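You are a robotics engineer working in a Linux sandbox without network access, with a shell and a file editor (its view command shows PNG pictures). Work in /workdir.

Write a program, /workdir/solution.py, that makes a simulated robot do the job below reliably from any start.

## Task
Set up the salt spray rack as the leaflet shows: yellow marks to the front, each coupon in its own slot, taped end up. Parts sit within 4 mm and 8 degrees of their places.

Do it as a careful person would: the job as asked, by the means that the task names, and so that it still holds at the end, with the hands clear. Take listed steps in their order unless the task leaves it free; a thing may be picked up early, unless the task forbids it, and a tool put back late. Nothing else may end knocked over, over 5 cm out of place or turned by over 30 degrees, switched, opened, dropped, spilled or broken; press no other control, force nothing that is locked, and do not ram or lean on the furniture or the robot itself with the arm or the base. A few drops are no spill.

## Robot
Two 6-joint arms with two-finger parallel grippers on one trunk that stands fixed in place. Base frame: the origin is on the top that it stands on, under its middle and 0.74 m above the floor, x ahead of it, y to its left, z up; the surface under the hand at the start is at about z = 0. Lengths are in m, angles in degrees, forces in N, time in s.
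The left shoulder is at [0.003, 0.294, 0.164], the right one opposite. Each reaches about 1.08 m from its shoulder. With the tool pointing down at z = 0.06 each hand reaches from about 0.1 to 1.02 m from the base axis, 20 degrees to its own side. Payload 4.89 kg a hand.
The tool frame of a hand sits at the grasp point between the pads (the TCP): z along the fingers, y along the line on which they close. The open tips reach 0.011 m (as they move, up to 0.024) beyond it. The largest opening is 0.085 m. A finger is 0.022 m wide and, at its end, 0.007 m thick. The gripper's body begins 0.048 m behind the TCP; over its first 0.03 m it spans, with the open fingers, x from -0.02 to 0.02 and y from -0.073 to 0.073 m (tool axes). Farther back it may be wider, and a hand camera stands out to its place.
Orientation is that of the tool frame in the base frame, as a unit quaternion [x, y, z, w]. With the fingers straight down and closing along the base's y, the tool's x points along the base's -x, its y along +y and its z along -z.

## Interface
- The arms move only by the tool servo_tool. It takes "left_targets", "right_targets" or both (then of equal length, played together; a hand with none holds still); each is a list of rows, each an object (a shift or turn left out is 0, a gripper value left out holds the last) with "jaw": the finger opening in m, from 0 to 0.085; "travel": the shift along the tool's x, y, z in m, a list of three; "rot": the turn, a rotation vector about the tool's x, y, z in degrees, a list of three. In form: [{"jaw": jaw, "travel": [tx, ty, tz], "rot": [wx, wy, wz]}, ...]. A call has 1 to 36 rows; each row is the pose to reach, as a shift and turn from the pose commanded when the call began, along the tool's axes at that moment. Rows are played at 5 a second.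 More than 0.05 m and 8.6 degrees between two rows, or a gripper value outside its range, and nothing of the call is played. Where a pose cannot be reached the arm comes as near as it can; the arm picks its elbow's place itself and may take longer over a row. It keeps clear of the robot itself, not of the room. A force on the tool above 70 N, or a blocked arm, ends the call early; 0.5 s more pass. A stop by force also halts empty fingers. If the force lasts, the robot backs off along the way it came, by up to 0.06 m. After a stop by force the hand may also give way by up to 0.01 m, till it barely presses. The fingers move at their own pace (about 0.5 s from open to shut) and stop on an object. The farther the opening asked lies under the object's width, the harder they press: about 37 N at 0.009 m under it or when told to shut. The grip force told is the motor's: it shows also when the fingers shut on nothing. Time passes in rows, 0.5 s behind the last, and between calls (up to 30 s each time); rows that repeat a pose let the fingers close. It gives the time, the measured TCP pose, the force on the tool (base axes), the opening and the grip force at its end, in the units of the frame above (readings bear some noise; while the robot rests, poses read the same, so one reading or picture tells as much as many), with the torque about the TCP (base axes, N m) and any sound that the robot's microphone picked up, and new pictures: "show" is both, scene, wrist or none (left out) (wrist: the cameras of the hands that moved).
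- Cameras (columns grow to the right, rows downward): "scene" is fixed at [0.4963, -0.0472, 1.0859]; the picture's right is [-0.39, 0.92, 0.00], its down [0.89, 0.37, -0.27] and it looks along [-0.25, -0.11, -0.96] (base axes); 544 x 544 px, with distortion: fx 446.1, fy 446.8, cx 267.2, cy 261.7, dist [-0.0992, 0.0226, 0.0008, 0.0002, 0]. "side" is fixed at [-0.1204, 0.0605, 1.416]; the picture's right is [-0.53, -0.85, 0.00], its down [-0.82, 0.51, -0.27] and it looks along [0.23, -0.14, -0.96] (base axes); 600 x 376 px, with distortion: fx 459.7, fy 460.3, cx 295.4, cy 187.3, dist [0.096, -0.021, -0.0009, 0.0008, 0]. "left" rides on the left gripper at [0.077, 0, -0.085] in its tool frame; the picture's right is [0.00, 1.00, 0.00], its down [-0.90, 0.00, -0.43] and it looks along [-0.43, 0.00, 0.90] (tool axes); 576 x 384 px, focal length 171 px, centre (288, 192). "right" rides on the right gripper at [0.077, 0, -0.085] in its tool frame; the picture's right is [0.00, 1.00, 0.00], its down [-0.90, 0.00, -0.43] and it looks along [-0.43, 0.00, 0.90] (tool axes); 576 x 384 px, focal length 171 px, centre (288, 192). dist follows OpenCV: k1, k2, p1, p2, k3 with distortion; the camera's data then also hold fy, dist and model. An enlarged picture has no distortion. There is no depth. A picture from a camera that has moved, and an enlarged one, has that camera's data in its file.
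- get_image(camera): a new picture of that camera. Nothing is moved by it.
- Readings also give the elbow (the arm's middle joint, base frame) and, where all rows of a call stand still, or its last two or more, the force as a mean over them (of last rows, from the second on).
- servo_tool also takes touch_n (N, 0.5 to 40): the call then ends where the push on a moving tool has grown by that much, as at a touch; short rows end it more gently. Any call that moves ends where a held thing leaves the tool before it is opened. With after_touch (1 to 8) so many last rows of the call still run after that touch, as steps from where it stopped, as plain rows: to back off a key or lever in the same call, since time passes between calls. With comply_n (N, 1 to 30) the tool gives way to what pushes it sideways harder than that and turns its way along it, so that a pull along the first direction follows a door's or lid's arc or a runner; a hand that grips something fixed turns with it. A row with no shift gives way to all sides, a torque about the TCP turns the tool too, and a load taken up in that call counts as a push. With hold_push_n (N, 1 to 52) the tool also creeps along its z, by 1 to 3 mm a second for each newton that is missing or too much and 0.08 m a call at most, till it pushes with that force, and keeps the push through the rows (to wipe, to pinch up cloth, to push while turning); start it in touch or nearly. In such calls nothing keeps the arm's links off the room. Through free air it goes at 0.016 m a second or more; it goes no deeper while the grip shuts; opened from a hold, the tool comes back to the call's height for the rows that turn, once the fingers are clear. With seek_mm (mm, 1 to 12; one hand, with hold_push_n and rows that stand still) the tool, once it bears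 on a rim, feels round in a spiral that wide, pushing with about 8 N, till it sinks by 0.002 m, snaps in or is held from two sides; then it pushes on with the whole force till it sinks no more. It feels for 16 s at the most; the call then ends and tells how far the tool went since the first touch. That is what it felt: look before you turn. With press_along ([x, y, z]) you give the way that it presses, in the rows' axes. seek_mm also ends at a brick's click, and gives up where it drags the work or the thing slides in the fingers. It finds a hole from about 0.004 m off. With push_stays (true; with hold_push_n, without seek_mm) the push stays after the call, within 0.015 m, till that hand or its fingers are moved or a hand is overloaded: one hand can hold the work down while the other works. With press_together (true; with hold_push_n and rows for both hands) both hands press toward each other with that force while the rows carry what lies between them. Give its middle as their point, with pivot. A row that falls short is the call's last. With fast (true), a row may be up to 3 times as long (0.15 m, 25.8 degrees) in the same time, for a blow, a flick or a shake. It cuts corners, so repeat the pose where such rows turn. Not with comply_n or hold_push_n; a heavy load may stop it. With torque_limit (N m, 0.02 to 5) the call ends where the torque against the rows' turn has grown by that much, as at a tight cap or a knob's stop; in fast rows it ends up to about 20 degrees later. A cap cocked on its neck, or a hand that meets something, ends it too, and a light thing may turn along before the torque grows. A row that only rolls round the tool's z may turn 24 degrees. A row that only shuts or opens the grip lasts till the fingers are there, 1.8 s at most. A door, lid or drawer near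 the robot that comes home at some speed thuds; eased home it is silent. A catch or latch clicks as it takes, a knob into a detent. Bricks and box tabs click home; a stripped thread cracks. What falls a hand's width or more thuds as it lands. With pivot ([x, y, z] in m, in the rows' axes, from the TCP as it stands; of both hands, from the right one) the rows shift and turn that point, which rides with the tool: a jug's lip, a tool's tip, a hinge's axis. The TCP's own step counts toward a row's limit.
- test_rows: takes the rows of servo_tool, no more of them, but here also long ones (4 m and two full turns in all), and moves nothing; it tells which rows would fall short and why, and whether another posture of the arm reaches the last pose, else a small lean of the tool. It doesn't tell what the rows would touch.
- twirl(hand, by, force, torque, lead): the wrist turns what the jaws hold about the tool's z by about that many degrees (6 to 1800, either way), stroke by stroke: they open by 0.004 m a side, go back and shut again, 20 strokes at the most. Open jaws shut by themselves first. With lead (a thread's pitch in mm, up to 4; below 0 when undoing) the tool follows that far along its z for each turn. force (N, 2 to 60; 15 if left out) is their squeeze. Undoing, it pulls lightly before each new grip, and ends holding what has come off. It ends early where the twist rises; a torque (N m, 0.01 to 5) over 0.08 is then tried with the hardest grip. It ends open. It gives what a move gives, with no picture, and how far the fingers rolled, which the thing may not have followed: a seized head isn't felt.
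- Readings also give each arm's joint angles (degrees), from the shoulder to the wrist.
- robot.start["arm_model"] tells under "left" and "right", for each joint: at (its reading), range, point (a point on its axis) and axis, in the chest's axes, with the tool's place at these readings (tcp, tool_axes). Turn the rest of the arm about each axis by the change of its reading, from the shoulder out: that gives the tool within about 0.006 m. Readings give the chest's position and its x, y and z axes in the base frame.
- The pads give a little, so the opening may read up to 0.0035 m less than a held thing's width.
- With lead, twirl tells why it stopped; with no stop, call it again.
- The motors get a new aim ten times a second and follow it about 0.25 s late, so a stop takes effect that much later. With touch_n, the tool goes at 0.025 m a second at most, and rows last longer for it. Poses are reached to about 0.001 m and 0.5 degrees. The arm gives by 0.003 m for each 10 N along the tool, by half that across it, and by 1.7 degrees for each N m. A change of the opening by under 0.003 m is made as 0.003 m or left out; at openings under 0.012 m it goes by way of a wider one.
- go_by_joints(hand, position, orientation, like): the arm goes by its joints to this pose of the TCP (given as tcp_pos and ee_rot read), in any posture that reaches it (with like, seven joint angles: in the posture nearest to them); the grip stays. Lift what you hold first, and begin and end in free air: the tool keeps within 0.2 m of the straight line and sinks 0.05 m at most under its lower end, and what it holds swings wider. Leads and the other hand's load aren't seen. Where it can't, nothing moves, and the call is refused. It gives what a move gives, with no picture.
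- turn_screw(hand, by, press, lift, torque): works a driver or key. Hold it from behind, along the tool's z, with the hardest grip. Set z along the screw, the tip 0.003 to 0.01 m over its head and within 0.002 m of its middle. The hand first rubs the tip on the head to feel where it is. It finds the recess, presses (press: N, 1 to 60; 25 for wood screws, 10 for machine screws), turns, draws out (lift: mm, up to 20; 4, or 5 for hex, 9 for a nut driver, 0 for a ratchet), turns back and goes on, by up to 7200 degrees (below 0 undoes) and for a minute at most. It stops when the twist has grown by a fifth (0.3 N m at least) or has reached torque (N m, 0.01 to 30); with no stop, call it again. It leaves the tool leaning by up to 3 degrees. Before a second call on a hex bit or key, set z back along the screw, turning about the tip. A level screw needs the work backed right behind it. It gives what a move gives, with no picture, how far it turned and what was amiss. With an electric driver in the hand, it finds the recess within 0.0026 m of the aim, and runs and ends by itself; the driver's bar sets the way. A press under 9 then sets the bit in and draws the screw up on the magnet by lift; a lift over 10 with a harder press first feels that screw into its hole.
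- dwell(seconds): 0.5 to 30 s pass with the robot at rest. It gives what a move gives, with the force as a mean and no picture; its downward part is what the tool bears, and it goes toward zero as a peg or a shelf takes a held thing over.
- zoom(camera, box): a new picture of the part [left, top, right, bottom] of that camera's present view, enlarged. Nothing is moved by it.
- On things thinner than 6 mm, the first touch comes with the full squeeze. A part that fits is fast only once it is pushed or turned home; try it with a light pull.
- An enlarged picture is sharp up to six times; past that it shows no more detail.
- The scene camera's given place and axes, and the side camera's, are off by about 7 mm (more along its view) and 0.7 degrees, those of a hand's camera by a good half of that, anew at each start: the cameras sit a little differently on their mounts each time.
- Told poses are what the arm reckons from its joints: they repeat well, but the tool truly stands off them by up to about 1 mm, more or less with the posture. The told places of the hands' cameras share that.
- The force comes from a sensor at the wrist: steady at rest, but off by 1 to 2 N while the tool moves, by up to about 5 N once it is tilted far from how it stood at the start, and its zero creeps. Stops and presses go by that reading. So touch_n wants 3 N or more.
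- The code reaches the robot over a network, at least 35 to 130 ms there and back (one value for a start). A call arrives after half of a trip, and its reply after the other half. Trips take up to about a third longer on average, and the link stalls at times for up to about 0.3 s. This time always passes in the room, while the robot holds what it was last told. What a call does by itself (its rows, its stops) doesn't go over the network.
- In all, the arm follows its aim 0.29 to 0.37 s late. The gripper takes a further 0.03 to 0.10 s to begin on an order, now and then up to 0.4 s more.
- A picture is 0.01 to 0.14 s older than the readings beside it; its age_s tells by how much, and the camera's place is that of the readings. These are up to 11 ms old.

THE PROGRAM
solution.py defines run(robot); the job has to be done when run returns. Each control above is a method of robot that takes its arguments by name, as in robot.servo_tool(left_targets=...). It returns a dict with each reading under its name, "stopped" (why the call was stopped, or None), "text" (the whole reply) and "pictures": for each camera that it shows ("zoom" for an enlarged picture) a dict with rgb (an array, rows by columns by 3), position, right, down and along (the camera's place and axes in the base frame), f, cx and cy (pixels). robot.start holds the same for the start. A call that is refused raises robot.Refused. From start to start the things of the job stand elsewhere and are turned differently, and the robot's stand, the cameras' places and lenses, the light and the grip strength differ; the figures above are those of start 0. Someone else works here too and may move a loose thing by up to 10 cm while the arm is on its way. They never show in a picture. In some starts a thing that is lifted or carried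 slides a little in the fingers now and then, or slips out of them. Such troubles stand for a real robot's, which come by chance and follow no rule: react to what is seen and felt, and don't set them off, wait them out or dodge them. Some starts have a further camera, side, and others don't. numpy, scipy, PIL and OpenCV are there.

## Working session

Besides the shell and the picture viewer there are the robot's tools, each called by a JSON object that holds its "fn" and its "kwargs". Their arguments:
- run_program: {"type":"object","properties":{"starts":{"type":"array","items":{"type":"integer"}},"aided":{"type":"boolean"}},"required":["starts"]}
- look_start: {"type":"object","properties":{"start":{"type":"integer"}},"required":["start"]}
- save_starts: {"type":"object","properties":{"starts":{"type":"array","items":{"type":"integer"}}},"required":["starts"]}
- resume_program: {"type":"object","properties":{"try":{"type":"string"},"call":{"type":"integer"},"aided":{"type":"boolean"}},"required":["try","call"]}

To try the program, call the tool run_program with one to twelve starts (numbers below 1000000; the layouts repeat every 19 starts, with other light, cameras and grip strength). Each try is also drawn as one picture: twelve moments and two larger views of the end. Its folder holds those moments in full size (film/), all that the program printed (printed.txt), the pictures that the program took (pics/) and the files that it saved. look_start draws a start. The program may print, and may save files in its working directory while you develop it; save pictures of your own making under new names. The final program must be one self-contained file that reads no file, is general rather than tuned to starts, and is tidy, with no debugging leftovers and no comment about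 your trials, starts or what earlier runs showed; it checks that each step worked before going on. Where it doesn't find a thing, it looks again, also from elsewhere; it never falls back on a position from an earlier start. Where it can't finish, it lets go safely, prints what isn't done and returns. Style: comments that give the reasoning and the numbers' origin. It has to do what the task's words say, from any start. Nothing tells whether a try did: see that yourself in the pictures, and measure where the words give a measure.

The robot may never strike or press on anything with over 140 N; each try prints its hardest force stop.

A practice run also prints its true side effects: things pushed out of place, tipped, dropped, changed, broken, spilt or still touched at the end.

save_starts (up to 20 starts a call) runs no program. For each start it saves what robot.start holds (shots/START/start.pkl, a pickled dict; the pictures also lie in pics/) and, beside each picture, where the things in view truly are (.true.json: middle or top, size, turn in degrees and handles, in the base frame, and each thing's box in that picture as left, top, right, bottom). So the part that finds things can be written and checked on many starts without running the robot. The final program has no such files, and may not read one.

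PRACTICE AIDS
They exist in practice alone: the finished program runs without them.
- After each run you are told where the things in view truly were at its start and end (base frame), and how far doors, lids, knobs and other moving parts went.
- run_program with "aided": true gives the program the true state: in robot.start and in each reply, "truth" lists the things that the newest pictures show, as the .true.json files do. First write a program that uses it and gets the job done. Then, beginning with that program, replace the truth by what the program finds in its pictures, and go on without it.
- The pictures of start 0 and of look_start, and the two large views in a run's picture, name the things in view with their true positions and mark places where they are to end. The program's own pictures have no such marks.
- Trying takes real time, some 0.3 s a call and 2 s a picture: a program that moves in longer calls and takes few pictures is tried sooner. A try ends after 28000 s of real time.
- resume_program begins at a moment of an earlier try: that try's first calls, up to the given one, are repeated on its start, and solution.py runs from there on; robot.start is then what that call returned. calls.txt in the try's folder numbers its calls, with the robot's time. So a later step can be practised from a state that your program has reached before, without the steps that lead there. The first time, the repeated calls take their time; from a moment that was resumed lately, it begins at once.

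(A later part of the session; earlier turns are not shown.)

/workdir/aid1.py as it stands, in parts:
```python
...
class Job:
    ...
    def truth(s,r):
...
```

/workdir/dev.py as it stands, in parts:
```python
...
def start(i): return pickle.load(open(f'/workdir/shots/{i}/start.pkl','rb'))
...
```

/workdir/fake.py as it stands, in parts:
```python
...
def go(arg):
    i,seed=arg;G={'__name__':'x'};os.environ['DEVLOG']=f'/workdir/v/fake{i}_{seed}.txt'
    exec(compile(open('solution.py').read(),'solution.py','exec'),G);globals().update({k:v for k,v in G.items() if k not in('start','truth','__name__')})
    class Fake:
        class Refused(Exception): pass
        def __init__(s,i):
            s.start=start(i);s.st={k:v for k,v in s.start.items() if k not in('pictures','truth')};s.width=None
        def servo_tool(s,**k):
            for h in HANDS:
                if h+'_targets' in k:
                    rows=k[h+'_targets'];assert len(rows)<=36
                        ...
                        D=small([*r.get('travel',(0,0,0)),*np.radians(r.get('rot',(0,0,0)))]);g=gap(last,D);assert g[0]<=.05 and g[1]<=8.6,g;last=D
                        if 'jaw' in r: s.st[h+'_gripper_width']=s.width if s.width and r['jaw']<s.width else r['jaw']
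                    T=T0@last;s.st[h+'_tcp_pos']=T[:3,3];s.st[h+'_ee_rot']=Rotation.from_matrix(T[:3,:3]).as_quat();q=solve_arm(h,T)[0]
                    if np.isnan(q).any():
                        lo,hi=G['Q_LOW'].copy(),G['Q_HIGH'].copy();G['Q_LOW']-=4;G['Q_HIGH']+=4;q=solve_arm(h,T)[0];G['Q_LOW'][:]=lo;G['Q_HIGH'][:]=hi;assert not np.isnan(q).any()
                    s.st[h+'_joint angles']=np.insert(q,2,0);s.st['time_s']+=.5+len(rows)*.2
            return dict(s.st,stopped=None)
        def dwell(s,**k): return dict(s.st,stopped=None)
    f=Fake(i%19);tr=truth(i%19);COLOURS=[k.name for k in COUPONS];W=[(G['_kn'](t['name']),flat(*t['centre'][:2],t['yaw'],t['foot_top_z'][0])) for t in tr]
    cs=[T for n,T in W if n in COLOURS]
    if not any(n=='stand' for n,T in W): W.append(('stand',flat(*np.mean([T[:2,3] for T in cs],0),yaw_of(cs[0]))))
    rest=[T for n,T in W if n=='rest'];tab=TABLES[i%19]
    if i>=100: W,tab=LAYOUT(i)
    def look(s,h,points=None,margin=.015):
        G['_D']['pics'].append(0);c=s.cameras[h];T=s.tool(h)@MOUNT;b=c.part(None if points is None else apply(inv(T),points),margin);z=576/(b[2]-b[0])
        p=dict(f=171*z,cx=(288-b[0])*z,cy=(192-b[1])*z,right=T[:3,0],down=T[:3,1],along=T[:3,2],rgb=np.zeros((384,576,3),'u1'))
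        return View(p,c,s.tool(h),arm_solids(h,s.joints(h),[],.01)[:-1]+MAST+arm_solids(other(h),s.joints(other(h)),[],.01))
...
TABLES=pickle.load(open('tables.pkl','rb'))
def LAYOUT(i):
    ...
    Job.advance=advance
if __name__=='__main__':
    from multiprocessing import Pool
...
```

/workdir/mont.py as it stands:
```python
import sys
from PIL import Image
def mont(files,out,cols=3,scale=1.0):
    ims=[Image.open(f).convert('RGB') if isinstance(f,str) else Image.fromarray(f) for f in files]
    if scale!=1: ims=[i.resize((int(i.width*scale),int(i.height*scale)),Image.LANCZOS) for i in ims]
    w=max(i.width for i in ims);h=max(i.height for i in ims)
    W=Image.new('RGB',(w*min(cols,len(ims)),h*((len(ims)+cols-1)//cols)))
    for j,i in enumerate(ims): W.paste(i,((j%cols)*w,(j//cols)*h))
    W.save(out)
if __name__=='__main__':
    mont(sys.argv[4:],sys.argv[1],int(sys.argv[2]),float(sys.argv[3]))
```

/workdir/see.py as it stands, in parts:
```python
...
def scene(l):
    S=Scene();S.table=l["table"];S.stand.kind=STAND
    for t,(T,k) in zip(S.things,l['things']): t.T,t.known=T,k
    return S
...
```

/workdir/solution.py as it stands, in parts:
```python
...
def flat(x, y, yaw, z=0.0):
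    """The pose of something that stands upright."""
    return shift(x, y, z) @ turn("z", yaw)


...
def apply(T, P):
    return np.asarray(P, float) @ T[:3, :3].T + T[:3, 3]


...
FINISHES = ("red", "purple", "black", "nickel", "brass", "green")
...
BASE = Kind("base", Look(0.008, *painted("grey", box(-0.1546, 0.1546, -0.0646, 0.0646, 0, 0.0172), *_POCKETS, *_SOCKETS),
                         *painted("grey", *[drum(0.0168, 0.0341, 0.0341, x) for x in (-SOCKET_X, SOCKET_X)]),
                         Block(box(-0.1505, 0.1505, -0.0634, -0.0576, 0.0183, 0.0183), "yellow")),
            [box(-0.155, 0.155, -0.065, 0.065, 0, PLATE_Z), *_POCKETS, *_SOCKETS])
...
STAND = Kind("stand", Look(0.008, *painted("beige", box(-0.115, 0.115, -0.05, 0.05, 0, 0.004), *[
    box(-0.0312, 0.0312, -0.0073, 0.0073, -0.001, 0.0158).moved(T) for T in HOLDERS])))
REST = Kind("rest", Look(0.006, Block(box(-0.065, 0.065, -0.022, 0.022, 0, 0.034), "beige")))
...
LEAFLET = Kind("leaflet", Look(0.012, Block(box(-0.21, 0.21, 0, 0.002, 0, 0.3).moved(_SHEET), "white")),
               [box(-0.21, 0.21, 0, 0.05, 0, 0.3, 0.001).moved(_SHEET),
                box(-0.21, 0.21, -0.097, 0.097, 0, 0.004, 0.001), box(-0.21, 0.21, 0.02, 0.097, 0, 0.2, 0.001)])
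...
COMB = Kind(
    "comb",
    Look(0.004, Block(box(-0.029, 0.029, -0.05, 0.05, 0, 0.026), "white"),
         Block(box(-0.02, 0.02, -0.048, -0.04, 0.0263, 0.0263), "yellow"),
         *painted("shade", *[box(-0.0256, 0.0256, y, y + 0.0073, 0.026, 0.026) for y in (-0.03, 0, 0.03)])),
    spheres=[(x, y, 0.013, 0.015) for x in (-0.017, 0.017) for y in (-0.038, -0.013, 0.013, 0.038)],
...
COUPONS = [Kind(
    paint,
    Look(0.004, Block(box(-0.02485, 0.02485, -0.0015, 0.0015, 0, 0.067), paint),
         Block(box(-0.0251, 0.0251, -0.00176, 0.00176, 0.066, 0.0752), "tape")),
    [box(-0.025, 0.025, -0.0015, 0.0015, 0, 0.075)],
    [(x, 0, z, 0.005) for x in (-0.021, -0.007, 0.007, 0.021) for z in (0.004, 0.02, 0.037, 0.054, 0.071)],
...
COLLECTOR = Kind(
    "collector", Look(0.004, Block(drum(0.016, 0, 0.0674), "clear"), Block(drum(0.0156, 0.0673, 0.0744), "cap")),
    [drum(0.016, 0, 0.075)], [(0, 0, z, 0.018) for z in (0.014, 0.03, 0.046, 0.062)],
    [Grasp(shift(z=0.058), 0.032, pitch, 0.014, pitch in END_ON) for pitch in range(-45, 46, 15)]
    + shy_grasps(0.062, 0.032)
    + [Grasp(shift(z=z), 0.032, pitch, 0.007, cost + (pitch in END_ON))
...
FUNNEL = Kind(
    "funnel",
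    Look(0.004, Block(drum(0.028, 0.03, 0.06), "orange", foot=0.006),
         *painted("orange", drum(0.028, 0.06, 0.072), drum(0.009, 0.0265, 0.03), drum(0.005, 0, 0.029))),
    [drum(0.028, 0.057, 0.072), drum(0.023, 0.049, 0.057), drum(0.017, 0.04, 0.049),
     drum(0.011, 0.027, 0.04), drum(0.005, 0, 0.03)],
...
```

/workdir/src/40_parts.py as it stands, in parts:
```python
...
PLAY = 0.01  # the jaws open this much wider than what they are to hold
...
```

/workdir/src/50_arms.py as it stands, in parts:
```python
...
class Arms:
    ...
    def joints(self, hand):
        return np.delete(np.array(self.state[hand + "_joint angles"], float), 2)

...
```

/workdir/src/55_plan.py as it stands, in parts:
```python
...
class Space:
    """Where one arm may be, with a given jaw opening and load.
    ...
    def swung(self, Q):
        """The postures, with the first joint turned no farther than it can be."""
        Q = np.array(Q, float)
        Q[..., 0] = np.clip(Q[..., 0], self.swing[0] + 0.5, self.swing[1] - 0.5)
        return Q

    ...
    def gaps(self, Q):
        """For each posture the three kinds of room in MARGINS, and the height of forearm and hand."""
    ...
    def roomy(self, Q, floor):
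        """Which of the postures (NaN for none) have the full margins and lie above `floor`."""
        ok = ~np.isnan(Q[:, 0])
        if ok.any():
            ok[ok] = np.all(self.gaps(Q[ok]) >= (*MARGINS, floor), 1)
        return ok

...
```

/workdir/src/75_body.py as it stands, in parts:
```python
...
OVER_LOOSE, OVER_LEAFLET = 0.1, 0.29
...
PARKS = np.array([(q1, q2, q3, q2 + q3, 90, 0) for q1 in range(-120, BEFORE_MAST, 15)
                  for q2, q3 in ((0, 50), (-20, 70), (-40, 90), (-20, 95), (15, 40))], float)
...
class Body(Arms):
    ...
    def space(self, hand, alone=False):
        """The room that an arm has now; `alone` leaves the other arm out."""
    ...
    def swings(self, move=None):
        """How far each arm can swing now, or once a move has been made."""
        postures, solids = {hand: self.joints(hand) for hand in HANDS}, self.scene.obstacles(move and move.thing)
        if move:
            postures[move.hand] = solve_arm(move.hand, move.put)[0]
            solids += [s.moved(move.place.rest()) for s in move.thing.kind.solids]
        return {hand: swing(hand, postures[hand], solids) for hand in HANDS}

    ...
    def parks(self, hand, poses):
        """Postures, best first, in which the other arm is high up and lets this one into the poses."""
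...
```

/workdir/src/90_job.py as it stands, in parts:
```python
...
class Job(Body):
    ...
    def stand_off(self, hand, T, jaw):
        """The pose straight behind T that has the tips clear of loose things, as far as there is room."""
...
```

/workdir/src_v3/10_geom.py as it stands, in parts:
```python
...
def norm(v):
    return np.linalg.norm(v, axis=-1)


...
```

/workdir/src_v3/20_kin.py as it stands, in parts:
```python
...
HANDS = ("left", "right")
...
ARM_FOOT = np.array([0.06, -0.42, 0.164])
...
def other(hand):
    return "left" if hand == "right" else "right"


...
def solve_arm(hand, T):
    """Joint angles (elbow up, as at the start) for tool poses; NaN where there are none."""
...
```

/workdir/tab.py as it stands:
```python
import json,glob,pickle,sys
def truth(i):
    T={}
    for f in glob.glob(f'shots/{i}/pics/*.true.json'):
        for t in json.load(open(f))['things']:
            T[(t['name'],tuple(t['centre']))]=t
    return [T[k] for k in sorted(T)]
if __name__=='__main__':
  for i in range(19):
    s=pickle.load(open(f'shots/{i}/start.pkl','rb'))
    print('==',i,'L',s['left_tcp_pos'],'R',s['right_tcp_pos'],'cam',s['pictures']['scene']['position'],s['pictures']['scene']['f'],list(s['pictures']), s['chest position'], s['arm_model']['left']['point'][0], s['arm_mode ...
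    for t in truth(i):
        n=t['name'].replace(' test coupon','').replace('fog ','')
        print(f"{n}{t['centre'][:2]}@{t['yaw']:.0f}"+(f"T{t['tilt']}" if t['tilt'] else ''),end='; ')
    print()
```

```bash
cd /workdir && head -50 runs/019_start19/log.txt | cut -c1-200; cat > lay.py <<'E'
# draws random layouts from above
import sys
from dev import *
import fake
G={'__name__':'x'}
import os;os.environ['DEVLOG']='/tmp/x.txt'
exec(open('solution.py').read(),G);fake.__dict__.update({k:v for k,v in G.items() if k not in('start','truth','__name__')});globals().update({k:v for k,v in G.items() if k not in('start','truth','__name__')})
K={k.name:k for k in [BASE,STAND,REST,LEAFLET,COMB,COLLECTOR,FUNNEL,*COUPONS]}
def pic(i):
    if i>=100: W,tab=fake.LAYOUT(i)
    else:
        W=[(G['_kn'](t['name']),flat(*t['centre'][:2],t['yaw'],t['foot_top_z'][0])) for t in truth(i)];tab=fake.TABLES[i]
    im=np.full((400,660,3),255,'u1');px=lambda P:np.int32(np.column_stack([(.82-P[:,1])*400,(.8-P[:,0])*400]))
    cv2.polylines(im,[px(np.array([(tab[a],tab[b]) for a,b in((0,2),(1,2),(1,3),(0,3))]))],True,(0,0,255))
    for n,T in W:
        P=apply(T,K[n].look.rim);cv2.polylines(im,[cv2.convexHull(px(P))],True,(0,0,0));
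        if n not in FINISHES: cv2.putText(im,n[:4],tuple(map(int,px(T[None,:3,3])[0])),0,.4,(200,0,0))
    for c,r in(((.06,.42),.078),((.06,-.42),.078),((0,0),.048)): cv2.circle(im,tuple(map(int,px(np.array([c]))[0])),int(r*400),(0,120,0),2)
    cv2.putText(im,str(i),(5,20),0,.7,(0,0,0),2);return im
if __name__=='__main__':
    ims=[pic(int(a)) for a in sys.argv[1:]];ims+=[ims[0]*0]*(len(ims)%2)
    Image.fromarray(np.vstack([np.hstack(ims[i:i+2]) for i in range(0,len(ims),2)])).save('v/a.png')
E
python3 lay.py 115 127 146 141 138 150 143 0
```

```text
   0.0  survey 
  48.4   find -> funnel True 0.35 [0, 1, 2, 3, 4, 5, 6, 7, 8, 9, 10] [382, -166, 36] tilt 0 yaw 0 ERR [-0.7 -0.9  0. ] true tilt 0 yaw 0 
  48.4   find -> funnel True 0.13 [0, 1, 2, 3, 4, 5, 6, 7, 8, 9, 10] [117, -293, 36] tilt 0 yaw 0 ERR [2.6 4.4 0. ] true tilt 0 yaw -5 
  48.4   find -> leaflet True 0.53 [0, 1, 2, 3, 4, 5, 6, 7, 8, 9, 10] [546, -86, 130] tilt 0 yaw -90 
  48.4   find -> base True 0.40 [0, 1, 2, 3, 4, 5, 6, 7, 8, 9, 10] [234, -135, 17] tilt 0 yaw -88 ERR [-0.2  0.5  0. ] true tilt 0 yaw -88 
  48.4   find -> stand True 0.58 [0, 1, 2, 3, 4, 5, 6, 7, 8, 9, 10] [161, 165, 40] tilt 0 yaw 126 ERR [ 0.3  1.1 29.6] true tilt 0 yaw -54 [2s]
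  48.4   find -> rest True 0.45 [0, 1, 2, 3, 4, 5, 6, 7, 8, 9, 10] [360, -409, 17] tilt 0 yaw -90 ERR [-0.5  1.1  0. ] true tilt 0 yaw -90 
  48.4   find -> comb True 0.58 [0, 1, 2, 3, 4, 5, 6, 7, 8, 9, 10] [259, -637, 13] tilt 0 yaw -72 ERR [-1.2  0.5  0.2] true tilt 0 yaw -72 
  48.4   find -> comb True 0.52 [0, 1, 2, 3, 4, 5, 6, 7, 8, 9, 10] [0, -133, 13] tilt 0 yaw -27 ERR [-0.5  1.5  0.1] true tilt 0 yaw -27 
  48.4   find -> collector True 0.52 [0, 1, 2, 3, 4, 5, 6, 7, 8, 9, 10] [501, -520, 37] tilt 0 yaw 0 ERR [-0.8  0.2 -0.8] true tilt 0 yaw -63 
  48.4   find -> collector True 0.44 [0, 1, 2, 3, 4, 5, 6, 7, 8, 9, 10] [239, -414, 37] tilt 0 yaw 0 ERR [-1.   0.6 -0.8] true tilt 0 yaw 141 
  48.4   find -> funnel False 0.59 [0, 1, 2, 3, 4, 5, 6, 7, 8, 9, 10]  
 106.6   drive -> NO ROUTE right [100.7  28.8  45.9  46.7 101.4  81.8] [-45.    0.   50.   50.   90.   81.8] [3s]
 106.6   drive -> NO ROUTE right [100.7  28.8  45.9  46.7 101.4  81.8] [-30.   15.   40.   55.   90.   81.8] [3s]
 106.6   drive -> NO ROUTE left [ 53.9  47.1  42.4 127.2  99.7 -89. ] [  0. -20.  70.  50.  90. -89.] 
 106.6   drive -> NO ROUTE right [100.7  28.8  45.9  46.7 101.4  81.8] [  0.  -20.   70.   50.   90.   81.8] 
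 106.6   drive -> NO ROUTE left [ 53.9  47.1  42.4 127.2  99.7 -89. ] [  0. -20.  70.  50.  90. -89.] 
 106.6   drive -> NO ROUTE right [100.7  28.8  45.9  46.7 101.4  81.8] [-45.    0.   50.   50.   90.   81.8] [3s]
 106.6   drive -> NO ROUTE right [100.7  28.8  45.9  46.7 101.4  81.8] [-30.   15.   40.   55.   90.   81.8] [3s]
 106.6   drive -> NO ROUTE right [100.7  28.8  45.9  46.7 101.4  81.8] [-30.   15.   40.   55.   90.   81.8] [3s]
 106.6   drive -> NO ROUTE left [ 53.9  47.1  42.4 127.2  99.7 -89. ] [  0. -20.  70.  50.  90. -89.] 
 106.6   drive -> NO ROUTE right [100.7  28.8  45.9  46.7 101.4  81.8] [  0.  -20.   70.   50.   90.   81.8] 
 106.6   drive -> NO ROUTE left [ 53.9  47.1  42.4 127.2  99.7 -89. ] [  0. -20.  70.  50.  90. -89.] 
 106.6   drive -> NO ROUTE right [100.7  28.8  45.9  46.7 101.4  81.8] [-30.   15.   40.   55.   90.   81.8] [3s]
 106.6   drive -> NO ROUTE left [ 53.9  47.1  42.4 127.2  99.7 -89. ] [ -0.6 -40.   90.   50.   90.  -89. ] 
 106.6   drive -> NO ROUTE left [ 53.9  47.1  42.4 127.2  99.7 -89. ] [  0. -40.  90.  50.  90. -89.] 
 106.6   drive -> NO ROUTE right [100.7  28.8  45.9  46.7 101.4  81.8] [  0.  -20.   70.   50.   90.   81.8] 
 106.6   drive -> NO ROUTE left [ 53.9  47.1  42.4 127.2  99.7 -89. ] [  0. -20.  70.  50.  90. -89.] 
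 106.6   drive -> NO ROUTE right [100.7  28.8  45.9  46.7 101.4  81.8] [  0.  -20.   70.   50.   90.   81.8] 
 106.6   drive -> NO ROUTE left [ 53.9  47.1  42.4 127.2  99.7 -89. ] [ -0.6 -40.   90.   50.   90.  -89. ] 
 106.6   drive -> NO ROUTE left [ 53.9  47.1  42.4 127.2  99.7 -89. ] [  0. -40.  90.  50.  90. -89.] 
 106.6   drive -> NO ROUTE left [ 53.9  47.1  42.4 127.2  99.7 -89. ] [  0. -40.  90.  50.  90. -89.] 
 106.6   drive -> NO ROUTE left [ 53.9  47.1  42.4 127.2  99.7 -89. ] [ -0.6 -40.   90.   50.   90.  -89. ] 
 106.6   drive -> NO ROUTE right [100.7  28.8  45.9  46.7 101.4  81.8] [  0.  -20.   70.   50.   90.   81.8] 
 106.6   drive -> NO ROUTE left [ 53.9  47.1  42.4 127.2  99.7 -89. ] [  0. -20.  70.  50.  90. -89.] 
 106.6   drive -> NO ROUTE right [100.7  28.8  45.9  46.7 101.4  81.8] [  0.  -20.   70.   50.   90.   81.8] 
 106.6   drive -> NO ROUTE left [ 53.9  47.1  42.4 127.2  99.7 -89. ] [  0. -40.  90.  50.  90. -89.] 
 106.6   drive -> NO ROUTE left [ 53.9  47.1  42.4 127.2  99.7 -89. ] [ -0.6 -40.   90.   50.   90.  -89. ] 
 138.7   drive -> NO ROUTE left [ 15.   15.1  39.9  54.8  90.1 -89. ] [ 15.   0.  50.  50.  90. -89.] 
 138.7   drive -> NO ROUTE left [ 15.   15.1  39.9  54.8  90.1 -89. ] [  0. -40.  90.  50.  90. -89.] 
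 138.7   drive -> NO ROUTE right [ 98.5  41.   36.1  99.4  78.7 -13.2] [  0.  -20.   70.   50.   90.  -13.2] [3s]
 138.7   drive -> NO ROUTE left [ 15.   15.1  39.9  54.8  90.1 -89. ] [  0. -20.  70.  50.  90. -89.] 
 138.7   drive -> NO ROUTE right [ 98.5  41.   36.1  99.4  78.7 -13.2] [  0.  -20.   70.   50.   90.  -13.2] [3s]
 138.7   drive -> NO ROUTE left [ 15.   15.1  39.9  54.8  90.1 -89. ] [ 15.   0.  50.  50.  90. -89.] 
 138.7   drive -> NO ROUTE left [ 15.   15.1  39.9  54.8  90.1 -89. ] [  0. -40.  90.  50.  90. -89.] 
 138.7   drive -> NO ROUTE left [ 15.   15.1  39.9  54.8  90.1 -89. ] [ 15.   0.  50.  50.  90. -89.] 
 138.7   drive -> NO ROUTE left [ 15.   15.1  39.9  54.8  90.1 -89. ] [  0. -40.  90.  50.  90. -89.] 
 138.7   drive -> NO ROUTE right [ 98.5  41.   36.1  99.4  78.7 -13.2] [  0.  -20.   70.   50.   90.  -13.2] [3s]
 138.7   drive -> NO ROUTE left [ 15.   15.1  39.9  54.8  90.1 -89. ] [  0. -20.  70.  50.  90. -89.] 
 138.7   drive -> NO ROUTE right [ 98.5  41.   36.1  99.4  78.7 -13.2] [  0.  -20.   70.   50.   90.  -13.2] [3s]
```

View /workdir/v/a.png

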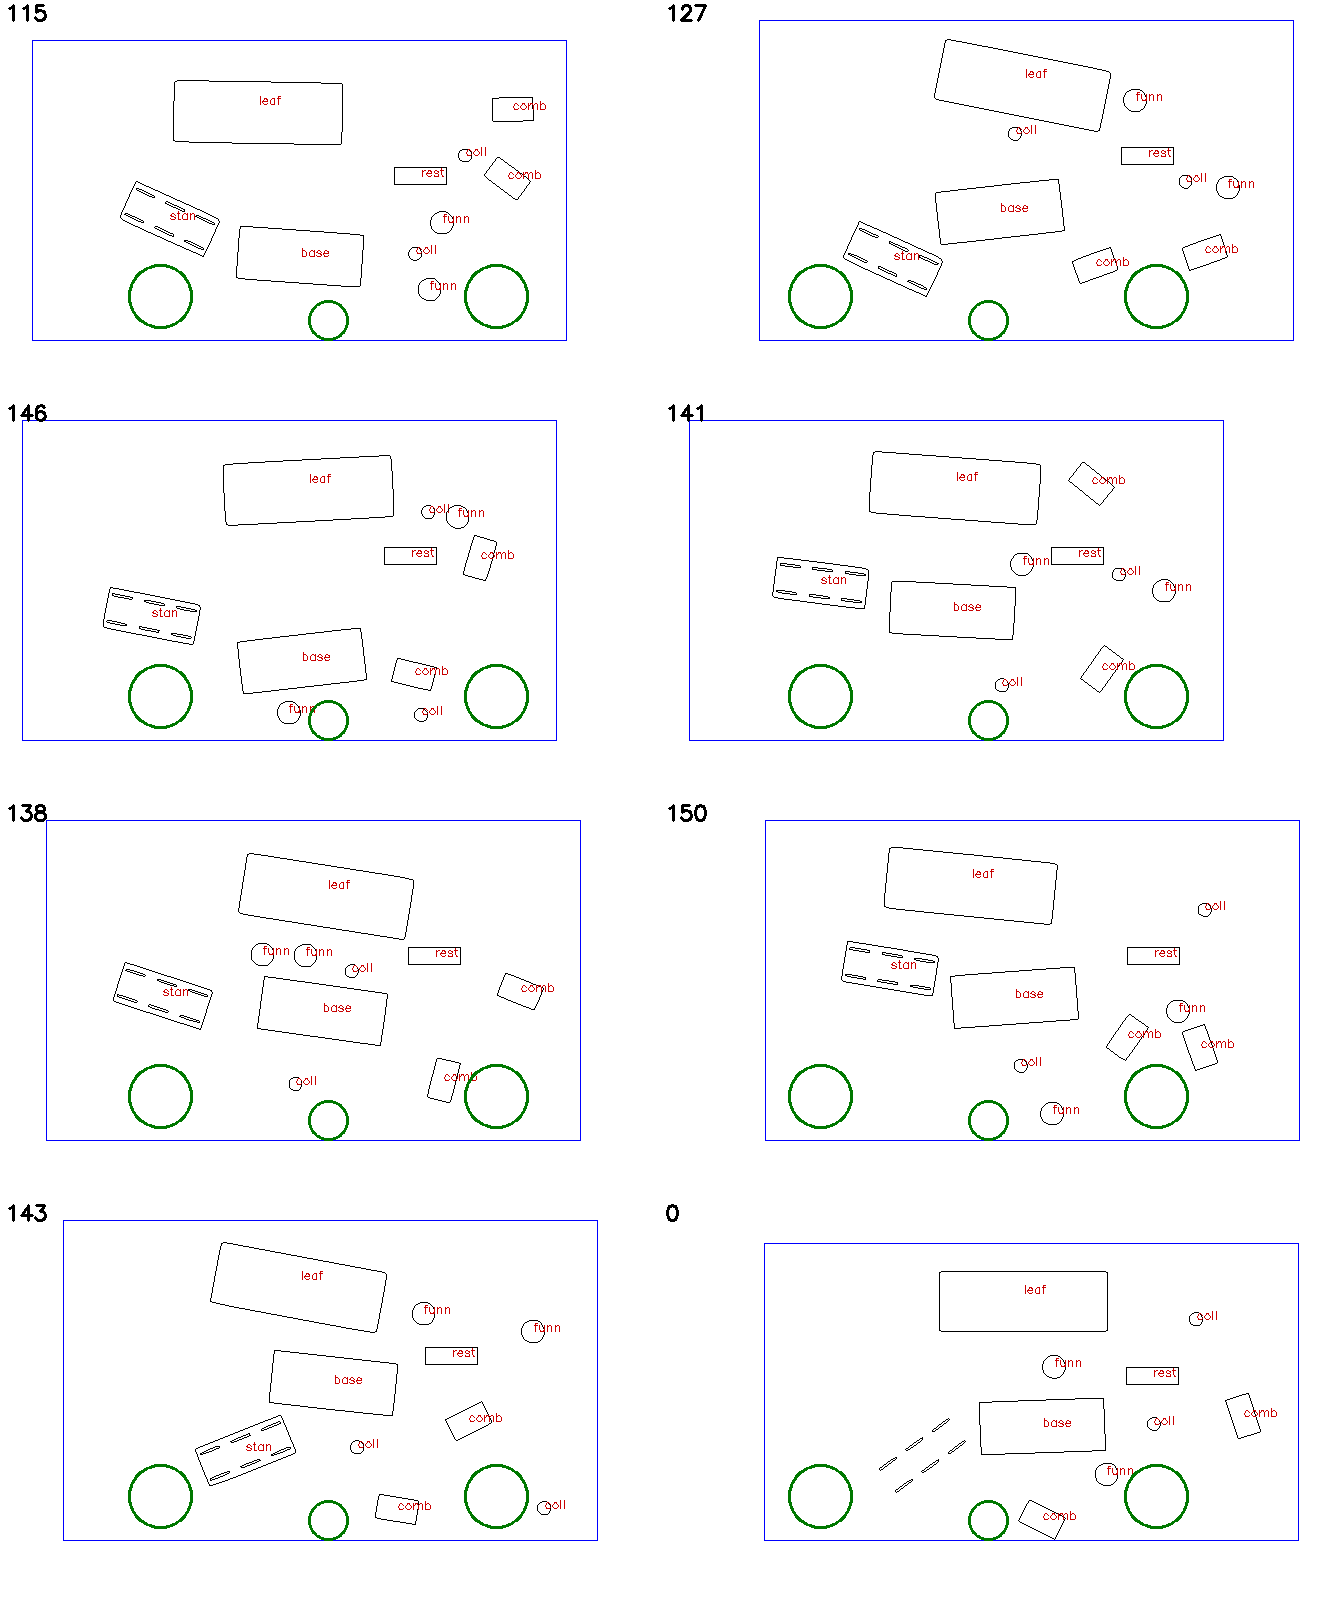

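```bash
cd /workdir && python3 - <<'E'
import sys
sys.argv=['x']
exec(open('lay.py').read().split("if __name__")[0])
ims=[cv2.resize(pic(i),None,fx=.6,fy=.6,interpolation=cv2.INTER_AREA) for i in range(19)];ims+=[ims[0]*0]
Image.fromarray(np.vstack([np.hstack(ims[i:i+4]) for i in range(0,20,4)])).save('v/a.png')
for i in range(19):
    out=[]
    for t in truth(i):
        n=G['_kn'](t['name'])
        if n in('comb','collector','funnel'):
            d=np.array(t['centre'][:2])-ARM_FOOT[:2]
            if norm(d)<.2: out.append((n,int(norm(d)*1e3),int(np.degrees(np.arctan2(d[1],d[0])))))
    print(i,out)
E
for i in 115 127 146 141; do grep -v -E "refit|held|judge|insert|find" v/fake${i}_0.txt | grep -B6 -m2 "TROUBLE" | cut -c1-170; echo; done
```

```text
0 [('collector', 180, 1), ('funnel', 134, 66)]
1 [('funnel', 192, 45)]
2 [('comb', 157, 63)]
3 []
4 []
5 [('collector', 176, -32)]
6 [('funnel', 150, 19)]
7 [('funnel', 192, 33)]
8 []
9 [('collector', 126, 64)]
10 [('comb', 151, 32)]
11 [('collector', 149, -8)]
12 [('collector', 149, 58)]
13 [('collector', 169, 32)]
14 []
15 [('collector', 143, -26), ('comb', 180, 29)]
16 [('collector', 124, 1)]
17 []
18 []
 101.1  put comb  call 41
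 116.9  put -> filled 
 116.9  pick comb right cost 2.2 g1 w58 lean 0/0  call 49
 131.8  put comb  call 56
 146.5  put -> filled 
 146.5  pick red right cost 0.5 g0 w50 lean 0/20  call 63
 147.4   TROUBLE there is no way to the red
 147.4  recover call 64
 148.9  pick purple right cost 0.8 g0 w50 lean 0/20  call 66
 149.8   TROUBLE there is no way to the purple

 121.5  put comb  call 39
 134.7  put -> filled 
 134.7  pick comb right cost 3.6 g6 w58 lean 30/30  call 45
 152.9  put comb  call 53
 177.8  put -> filled 
 177.8  pick purple right cost 0.5 g0 w50 lean 0/20  call 62
 178.7   TROUBLE there is no way to the purple
 178.7  recover call 63
 180.2  pick purple right cost 1.3 g1 w50 lean 10/10  call 65
 181.1   TROUBLE there is no way to the purple

 173.3   inspect comb
 189.1   inspect -> True [230, -212, 13] tilt 0 yaw 180 
 189.1  pick comb right cost 2.4 g1 w58 lean 0/0  call 87
 207.1  put comb  call 95
 219.5  put -> filled 
 219.5  pick purple right cost 6.0 g50 w4 lean 15/25  call 101
 220.4   TROUBLE there is no way to the purple
 220.4  recover call 102
 221.9  pick red right cost 6.2 g61 w4 lean 30/36  call 104
 222.8   TROUBLE there is no way to the red

          brass True [298, 341, 42] tilt 0 yaw -97
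          green True [365, 332, 42] tilt 0 yaw -97 [8s]
 181.1  pick comb right cost 1.8 g0 w58 lean 0/0  call 79
 195.1  put comb  call 85
 211.0  put -> filled 
 211.0  pick comb left cost 9.9 g49 w58 lean 15/15  call 92
 211.9   TROUBLE there is no way to the comb
 211.9  recover call 93
 216.1  pick comb left cost 10.4 g46 w58 lean 15/15  call 96
 217.0   TROUBLE there is no way to the comb
```

View /workdir/v/a.png

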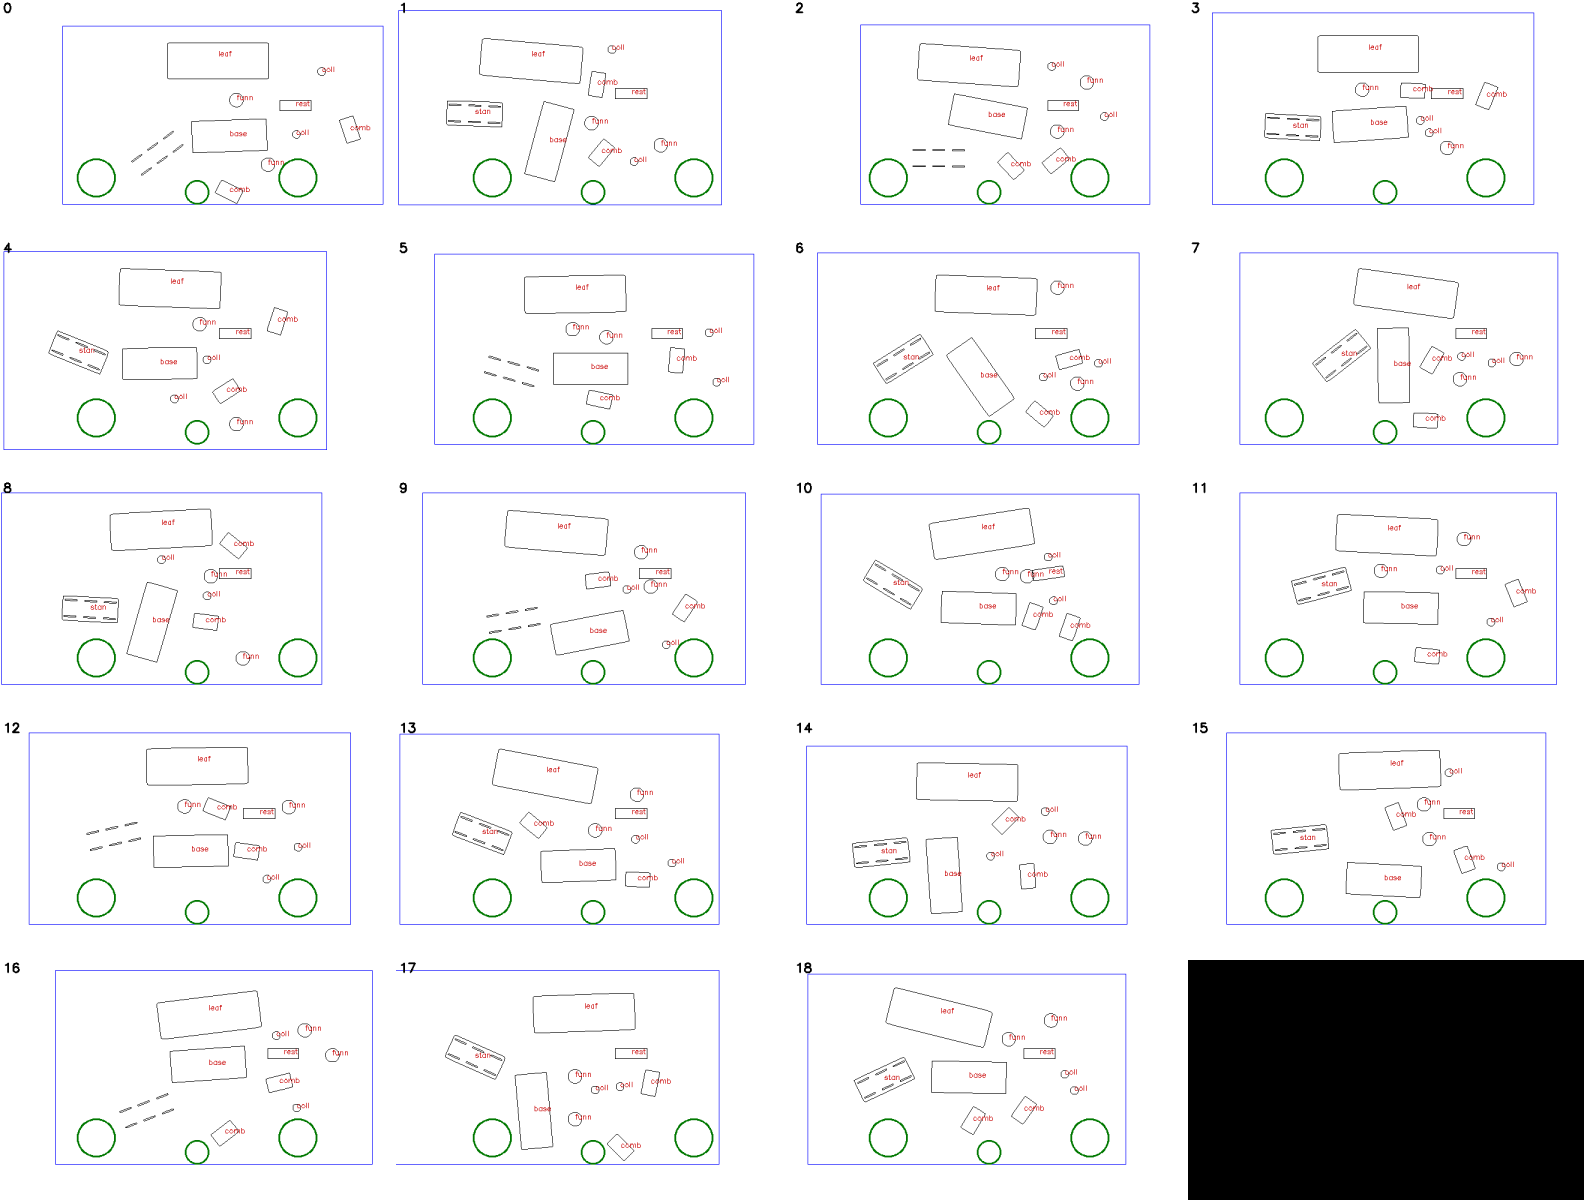

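```bash
cd /workdir && cat > fd.py <<'E'
# runs the fake up to the first trouble and explains it
import sys,fake,os
from dev import *
i=int(sys.argv[1])
def SCR(G,seed):
    Job=G['Job'];globals().update({k:v for k,v in G.items() if k not in('start','truth','__name__')})
    def recover(s):
        print('swings',s.swings());print({h:s.joints(h) for h in HANDS})
        if hasattr(s,'lastmove'):
            m=s.lastmove;h=m.hand;print(m.thing.name,h,m.thing.T[:3,3]);jaw=m.grasp.width+PLAY
            poses=[s.stand_off(h,m.pick,jaw),m.pick,m.put,s.stand_off(h,m.put,jaw)];Q=solve_arm(h,poses);print(Q);print(s.space(h,True).gaps(Q)*1e3)
            print('parks',s.parks(h,poses))
            sp=s.space(other(h),True);P=np.unique(sp.swung(PARKS),axis=0);print('roomy',sp.roomy(P,OVER_LEAFLET).sum(),len(P))
            for q in P[sp.roomy(P,OVER_LEAFLET)]: print(q,Space(h,jaw,[],s.scene.table,neighbour=q).gaps(Q)[:,2]*1e3)
        os._exit(0)
    Job.recover=recover;pk=Job.pick
    def pick(s,m): s.lastmove=m;return pk(s,m)
    Job.pick=pick
fake.SCRAMBLE=SCR
import functools;print=functools.partial(print,flush=True)
fake.go((i,1))
E
export OMP_NUM_THREADS=1; (python3 fd.py 127 > v/o1.txt 2>&1 &) ; python3 fd.py 146 2>&1 | head -50; sleep 3; head -50 v/o1.txt
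```

```text
swings {'left': (np.float64(-423.0), np.float64(-84.0)), 'right': (np.float64(-278.1349366657287), np.float64(399.8650633342713))}
{'left': array([-84. , -20. ,  70. ,  50. ,  90. ,  25.3]), 'right': array([  60.9,    1.7,  124. ,  125.7,   90. , -125.7])}
purple right [0.2 0.5 0. ]
[[ 70.5  66.2  24.  105.1  87.8  -8.1]
 [ 70.6  70.1  21.8 106.8  87.9  -8. ]
 [ 53.7  17.4 104.4  97.2  86.2 133.6]
 [ 53.4  16.9  99.   91.3  86.4 133.3]]
[[ 22.2  50.    6.6  99.7]
 [  5.2  50.    3.7  61. ]
 [ 30.6  50.   25.   73.8]
 [ 50.   50.   25.  110.1]]
parks []
roomy 6 20
[-120.  -40.   90.   50.   90.    0.] [-110.2 -102.5   25.     9.7]
[-105.  -40.   90.   50.   90.    0.] [-105.7 -120.9   25.    -8.5]
[-90. -40.  90.  50.  90.   0.] [ -91.  -113.7   18.5   -1.6]
[-90. -20.  70.  50.  90.   0.] [-126.9 -129.9   25.    25. ]
[-84.5 -40.   90.   50.   90.    0. ] [ -84.9 -102.6   25.    -2. ]
[-84.5 -20.   70.   50.   90.    0. ] [-116.1 -119.4   25.    25. ]
swings {'left': (np.float64(-386.65748090418583), np.float64(-64.65748090418586)), 'right': (np.float64(-272.9474730290992), np.float64(405.0525269709008))}
{'left': array([-94.7, -35.1, 105.7,  70.4,  90.1, -94.7]), 'right': array([ 66.1,   4.2, 132.7, 153.2, 115.5,  55.9])}
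purple right [0.1 0.1 0. ]
[[ 67.6  17.4 104.6 122.   90.   92. ]
 [ 67.6  21.5 107.7 129.1  90.   92. ]
 [ 30.7  10.3 117.  108.9  81.9  23. ]
 [ 30.1   8.5 112.5 102.5  82.1  22.3]]
[[ 23.5  50.   25.  101.1]
 [  5.   50.   25.   51.1]
 [ 21.9  50.   25.   65.3]
 [ 50.   50.   25.  102.9]]
parks []
roomy 1 25
[-65.2 -40.   90.   50.   90.    0. ] [-70.2 -55.9  25.   25. ]
```

```bash
cd /workdir && export OMP_NUM_THREADS=1; sed -i 's/print(q,Space/0 if len(sys.argv)>2 else print(q,Space/' fd.py; timeout 300 python3 fd.py 141 2>&1 | head -70 | cut -c1-120;  python3 -c "
from dev import *
print([ (j['range']) for j in start(0)['arm_model']['right']['joints']] if 'joints' in start(0)['arm_model']['right'] else start(0)['arm_model']['right'])
for i in range(19): s=start(i);print(i,s['left_joint angles'],s['right_joint angles'])"
```

```text
swings {'left': (np.float64(-339.0), np.float64(339.0)), 'right': (np.float64(-288.6711909731229), np.float64(389.328809
{'left': array([   0. ,  -20. ,   95. ,   75. ,   90. , -106.7]), 'right': array([ 50.3,   9.6, 115.1, 124.7,  90. ,  53
comb left [ 0.1 -0.3  0. ]
[[  80.5   26.8   95.4  133.   100.5 -136.1]
 [  79.1   35.4   96.8  143.3  100.2 -137.6]
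 [  41.    -5.9  151.5  157.6   99.1 -143.1]
 [  43.4  -20.4  146.5  137.7   99.6 -140.7]]
[[ 50.   50.   12.1 100.6]
 [  5.1  50.   -5.5  13.7]
 [  7.4  50.   25.   31.7]
 [ 50.   50.   25.   99.3]]
parks []
roomy 27 80
[-60. -40.  90.  50.  90.   0.] [-85.5 -53.   25.   25. ]
[-45. -40.  90.  50.  90.   0.] [-115.6  -95.5   25.    25. ]
[-30. -40.  90.  50.  90.   0.] [-105.5 -105.9   25.    25. ]
[-30. -20.  70.  50.  90.   0.] [ -93.5 -102.1   25.    25. ]
[-15. -40.  90.  50.  90.   0.] [ -89.  -103.5   25.    25. ]
[-15. -20.  70.  50.  90.   0.] [ -82.7 -103.5   25.    25. ]
[-15. -20.  95.  75.  90.   0.] [ -82.7 -103.5   25.    25. ]
[-15.   0.  50.  50.  90.   0.] [ -82.5 -103.5   25.    25. ]
[  0. -40.  90.  50.  90.   0.] [-102.3 -116.4   25.    25. ]
[  0. -20.  70.  50.  90.   0.] [-102.3 -116.4   25.    25. ]
[  0. -20.  95.  75.  90.   0.] [-102.3 -116.4   25.    25. ]
[ 0.  0. 50. 50. 90.  0.] [-102.3 -116.4   25.    25. ]
[ 0. 15. 40. 55. 90.  0.] [-102.3 -116.4   25.    25. ]
[ 15. -40.  90.  50.  90.   0.] [-101.4  -82.    25.    25. ]
[ 15. -20.  70.  50.  90.   0.] [-101.4  -82.    25.    25. ]
[ 15. -20.  95.  75.  90.   0.] [-101.4  -82.    25.    25. ]
[15.  0. 50. 50. 90.  0.] [-101.4  -82.    25.    25. ]
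[15. 15. 40. 55. 90.  0.] [-101.4  -82.    25.    25. ]
[ 30. -20.  70.  50.  90.   0.] [-68.4 -42.4  25.   25. ]
[ 30. -20.  95.  75.  90.   0.] [-68.4 -42.4  25.   25. ]
[30.  0. 50. 50. 90.  0.] [-68.4 -42.4  25.   25. ]
[30. 15. 40. 55. 90.  0.] [-71.7 -67.6  25.   25. ]
[45.  0. 50. 50. 90.  0.] [-38.1 -19.4  25.   25. ]
[45. 15. 40. 55. 90.  0.] [-57.5 -40.   25.   25. ]
[60.  0. 50. 50. 90.  0.] [-12.9  -5.5  25.   25. ]
[60. 15. 40. 55. 90.  0.] [-27.6 -31.   25.   25. ]
[75. 15. 40. 55. 90.  0.] [-45.5 -72.   25.   25. ]
{'at': [7.59, -34.06, 0.0, 122.7, 88.65, 89.97, 7.54], 'range': [[-170.0, 170.0], [-95.0, 112.0], [0.0, 0.0], [2.0, 164.0], [-66.0, 273.0], [-170.0, 170.0], [-175.0, 175.0]], 'point': [[0.06, -0.42, 0.0], [0.0418, -0.2832, 0.0], [0.0418, -0.2832, 0.0], [-0.1769, -0.4445, 0.3521], [0.2116, -0.3928, 0.3615], [0.1948, -0.2669, 0.3614], [0.294, -0.2536, 0.2615]], 'axis': [[0.0, 0.0, 1.0], [-0.132, 0.9913, 0.0], [0.0, 0.0, 0.0], [-0.132, 0.9913, 0.0], [0.132, -0.9913, 0.0], [-0.9913, -0.132, -0.0003], [0.0003, 0.0005, -1.0]], 'slides': [False, False, False, False, False, False, False], 'tcp': [0.294, -0.2535, 0.1194], 'tool_axes': [[-1.0, -0.0007, -0.0003], [-0.0007, 1.0, 0.0005], [0.0003, 0.0005, -1.0]]}
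0 [24.3, 16.5, 0.0, 82.7, 99.1, 90.0, 24.2] [7.6, -34.1, 0.0, 122.7, 88.7, 90.0, 7.5]
1 [-98.1, -37.0, 0.0, 127.8, 90.9, 90.0, -98.0] [40.7, 7.4, 0.0, 85.7, 93.1, 89.9, 40.6]
2 [18.5, 23.3, 0.0, 72.0, 95.3, 90.0, 18.5] [-20.1, 2.9, 0.0, 89.7, 92.7, 90.0, -20.1]
3 [-15.2, -15.3, 0.0, 109.5, 94.3, 90.0, -15.3] [25.3, 17.1, 0.0, 73.7, 90.8, 90.0, 25.4]
4 [-96.3, -34.8, 0.0, 117.1, 82.4, 89.9, -96.2] [33.4, 13.0, 0.0, 83.5, 96.5, 90.0, 33.4]
5 [-22.3, 9.2, 0.0, 85.4, 94.5, 90.0, -22.3] [25.0, 17.0, 0.0, 79.9, 96.8, 90.1, 24.8]
6 [-2.0, 3.3, 0.0, 97.5, 100.9, 90.0, -2.2] [10.5, 7.3, 0.0, 83.4, 90.7, 90.0, 10.3]
7 [24.6, 16.2, 0.0, 74.0, 90.2, 90.0, 24.6] [-30.4, -0.1, 0.0, 102.7, 102.6, 90.0, -30.5]
8 [-36.2, -12.6, 0.0, 106.6, 94.1, 89.9, -36.3] [35.3, 15.4, 0.0, 82.2, 97.6, 90.0, 35.3]
9 [0.9, 7.1, 0.0, 86.3, 93.4, 90.0, 0.9] [0.4, 14.6, 0.0, 84.4, 99.0, 90.0, 0.4]
10 [-13.9, 7.8, 0.0, 86.4, 94.1, 90.1, -14.0] [19.3, 11.8, 0.0, 92.4, 104.2, 90.0, 19.3]
11 [7.2, 4.7, 0.0, 93.5, 98.2, 90.0, 7.2] [4.3, -5.0, 0.0, 102.0, 97.1, 90.0, 4.3]
12 [-10.6, 14.4, 0.0, 83.1, 97.6, 90.0, -10.6] [14.5, 5.0, 0.0, 86.1, 91.1, 90.0, 14.5]
13 [-94.7, -38.8, 0.0, 124.7, 85.8, 90.1, -94.7] [32.3, 11.2, 0.0, 78.6, 89.8, 90.0, 32.3]
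14 [-26.0, -1.7, 0.0, 101.5, 99.8, 90.0, -26.1] [29.1, 21.5, 0.0, 69.5, 91.0, 90.0, 29.1]
15 [-1.9, 1.9, 0.0, 91.4, 93.2, 90.0, -1.8] [20.8, 11.9, 0.0, 81.2, 93.2, 90.0, 20.9]
16 [38.5, 4.6, 0.0, 86.4, 90.9, 90.0, 38.6] [-22.4, -19.6, 0.0, 109.5, 89.9, 90.0, -22.5]
17 [-41.0, -28.7, 0.0, 121.0, 92.3, 90.0, -41.0] [33.1, 12.2, 0.0, 78.9, 91.2, 90.0, 33.1]
18 [-90.1, -39.5, 0.0, 117.5, 78.0, 90.0, -90.0] [29.3, 9.1, 0.0, 93.9, 103.1, 90.0, 29.3]
```

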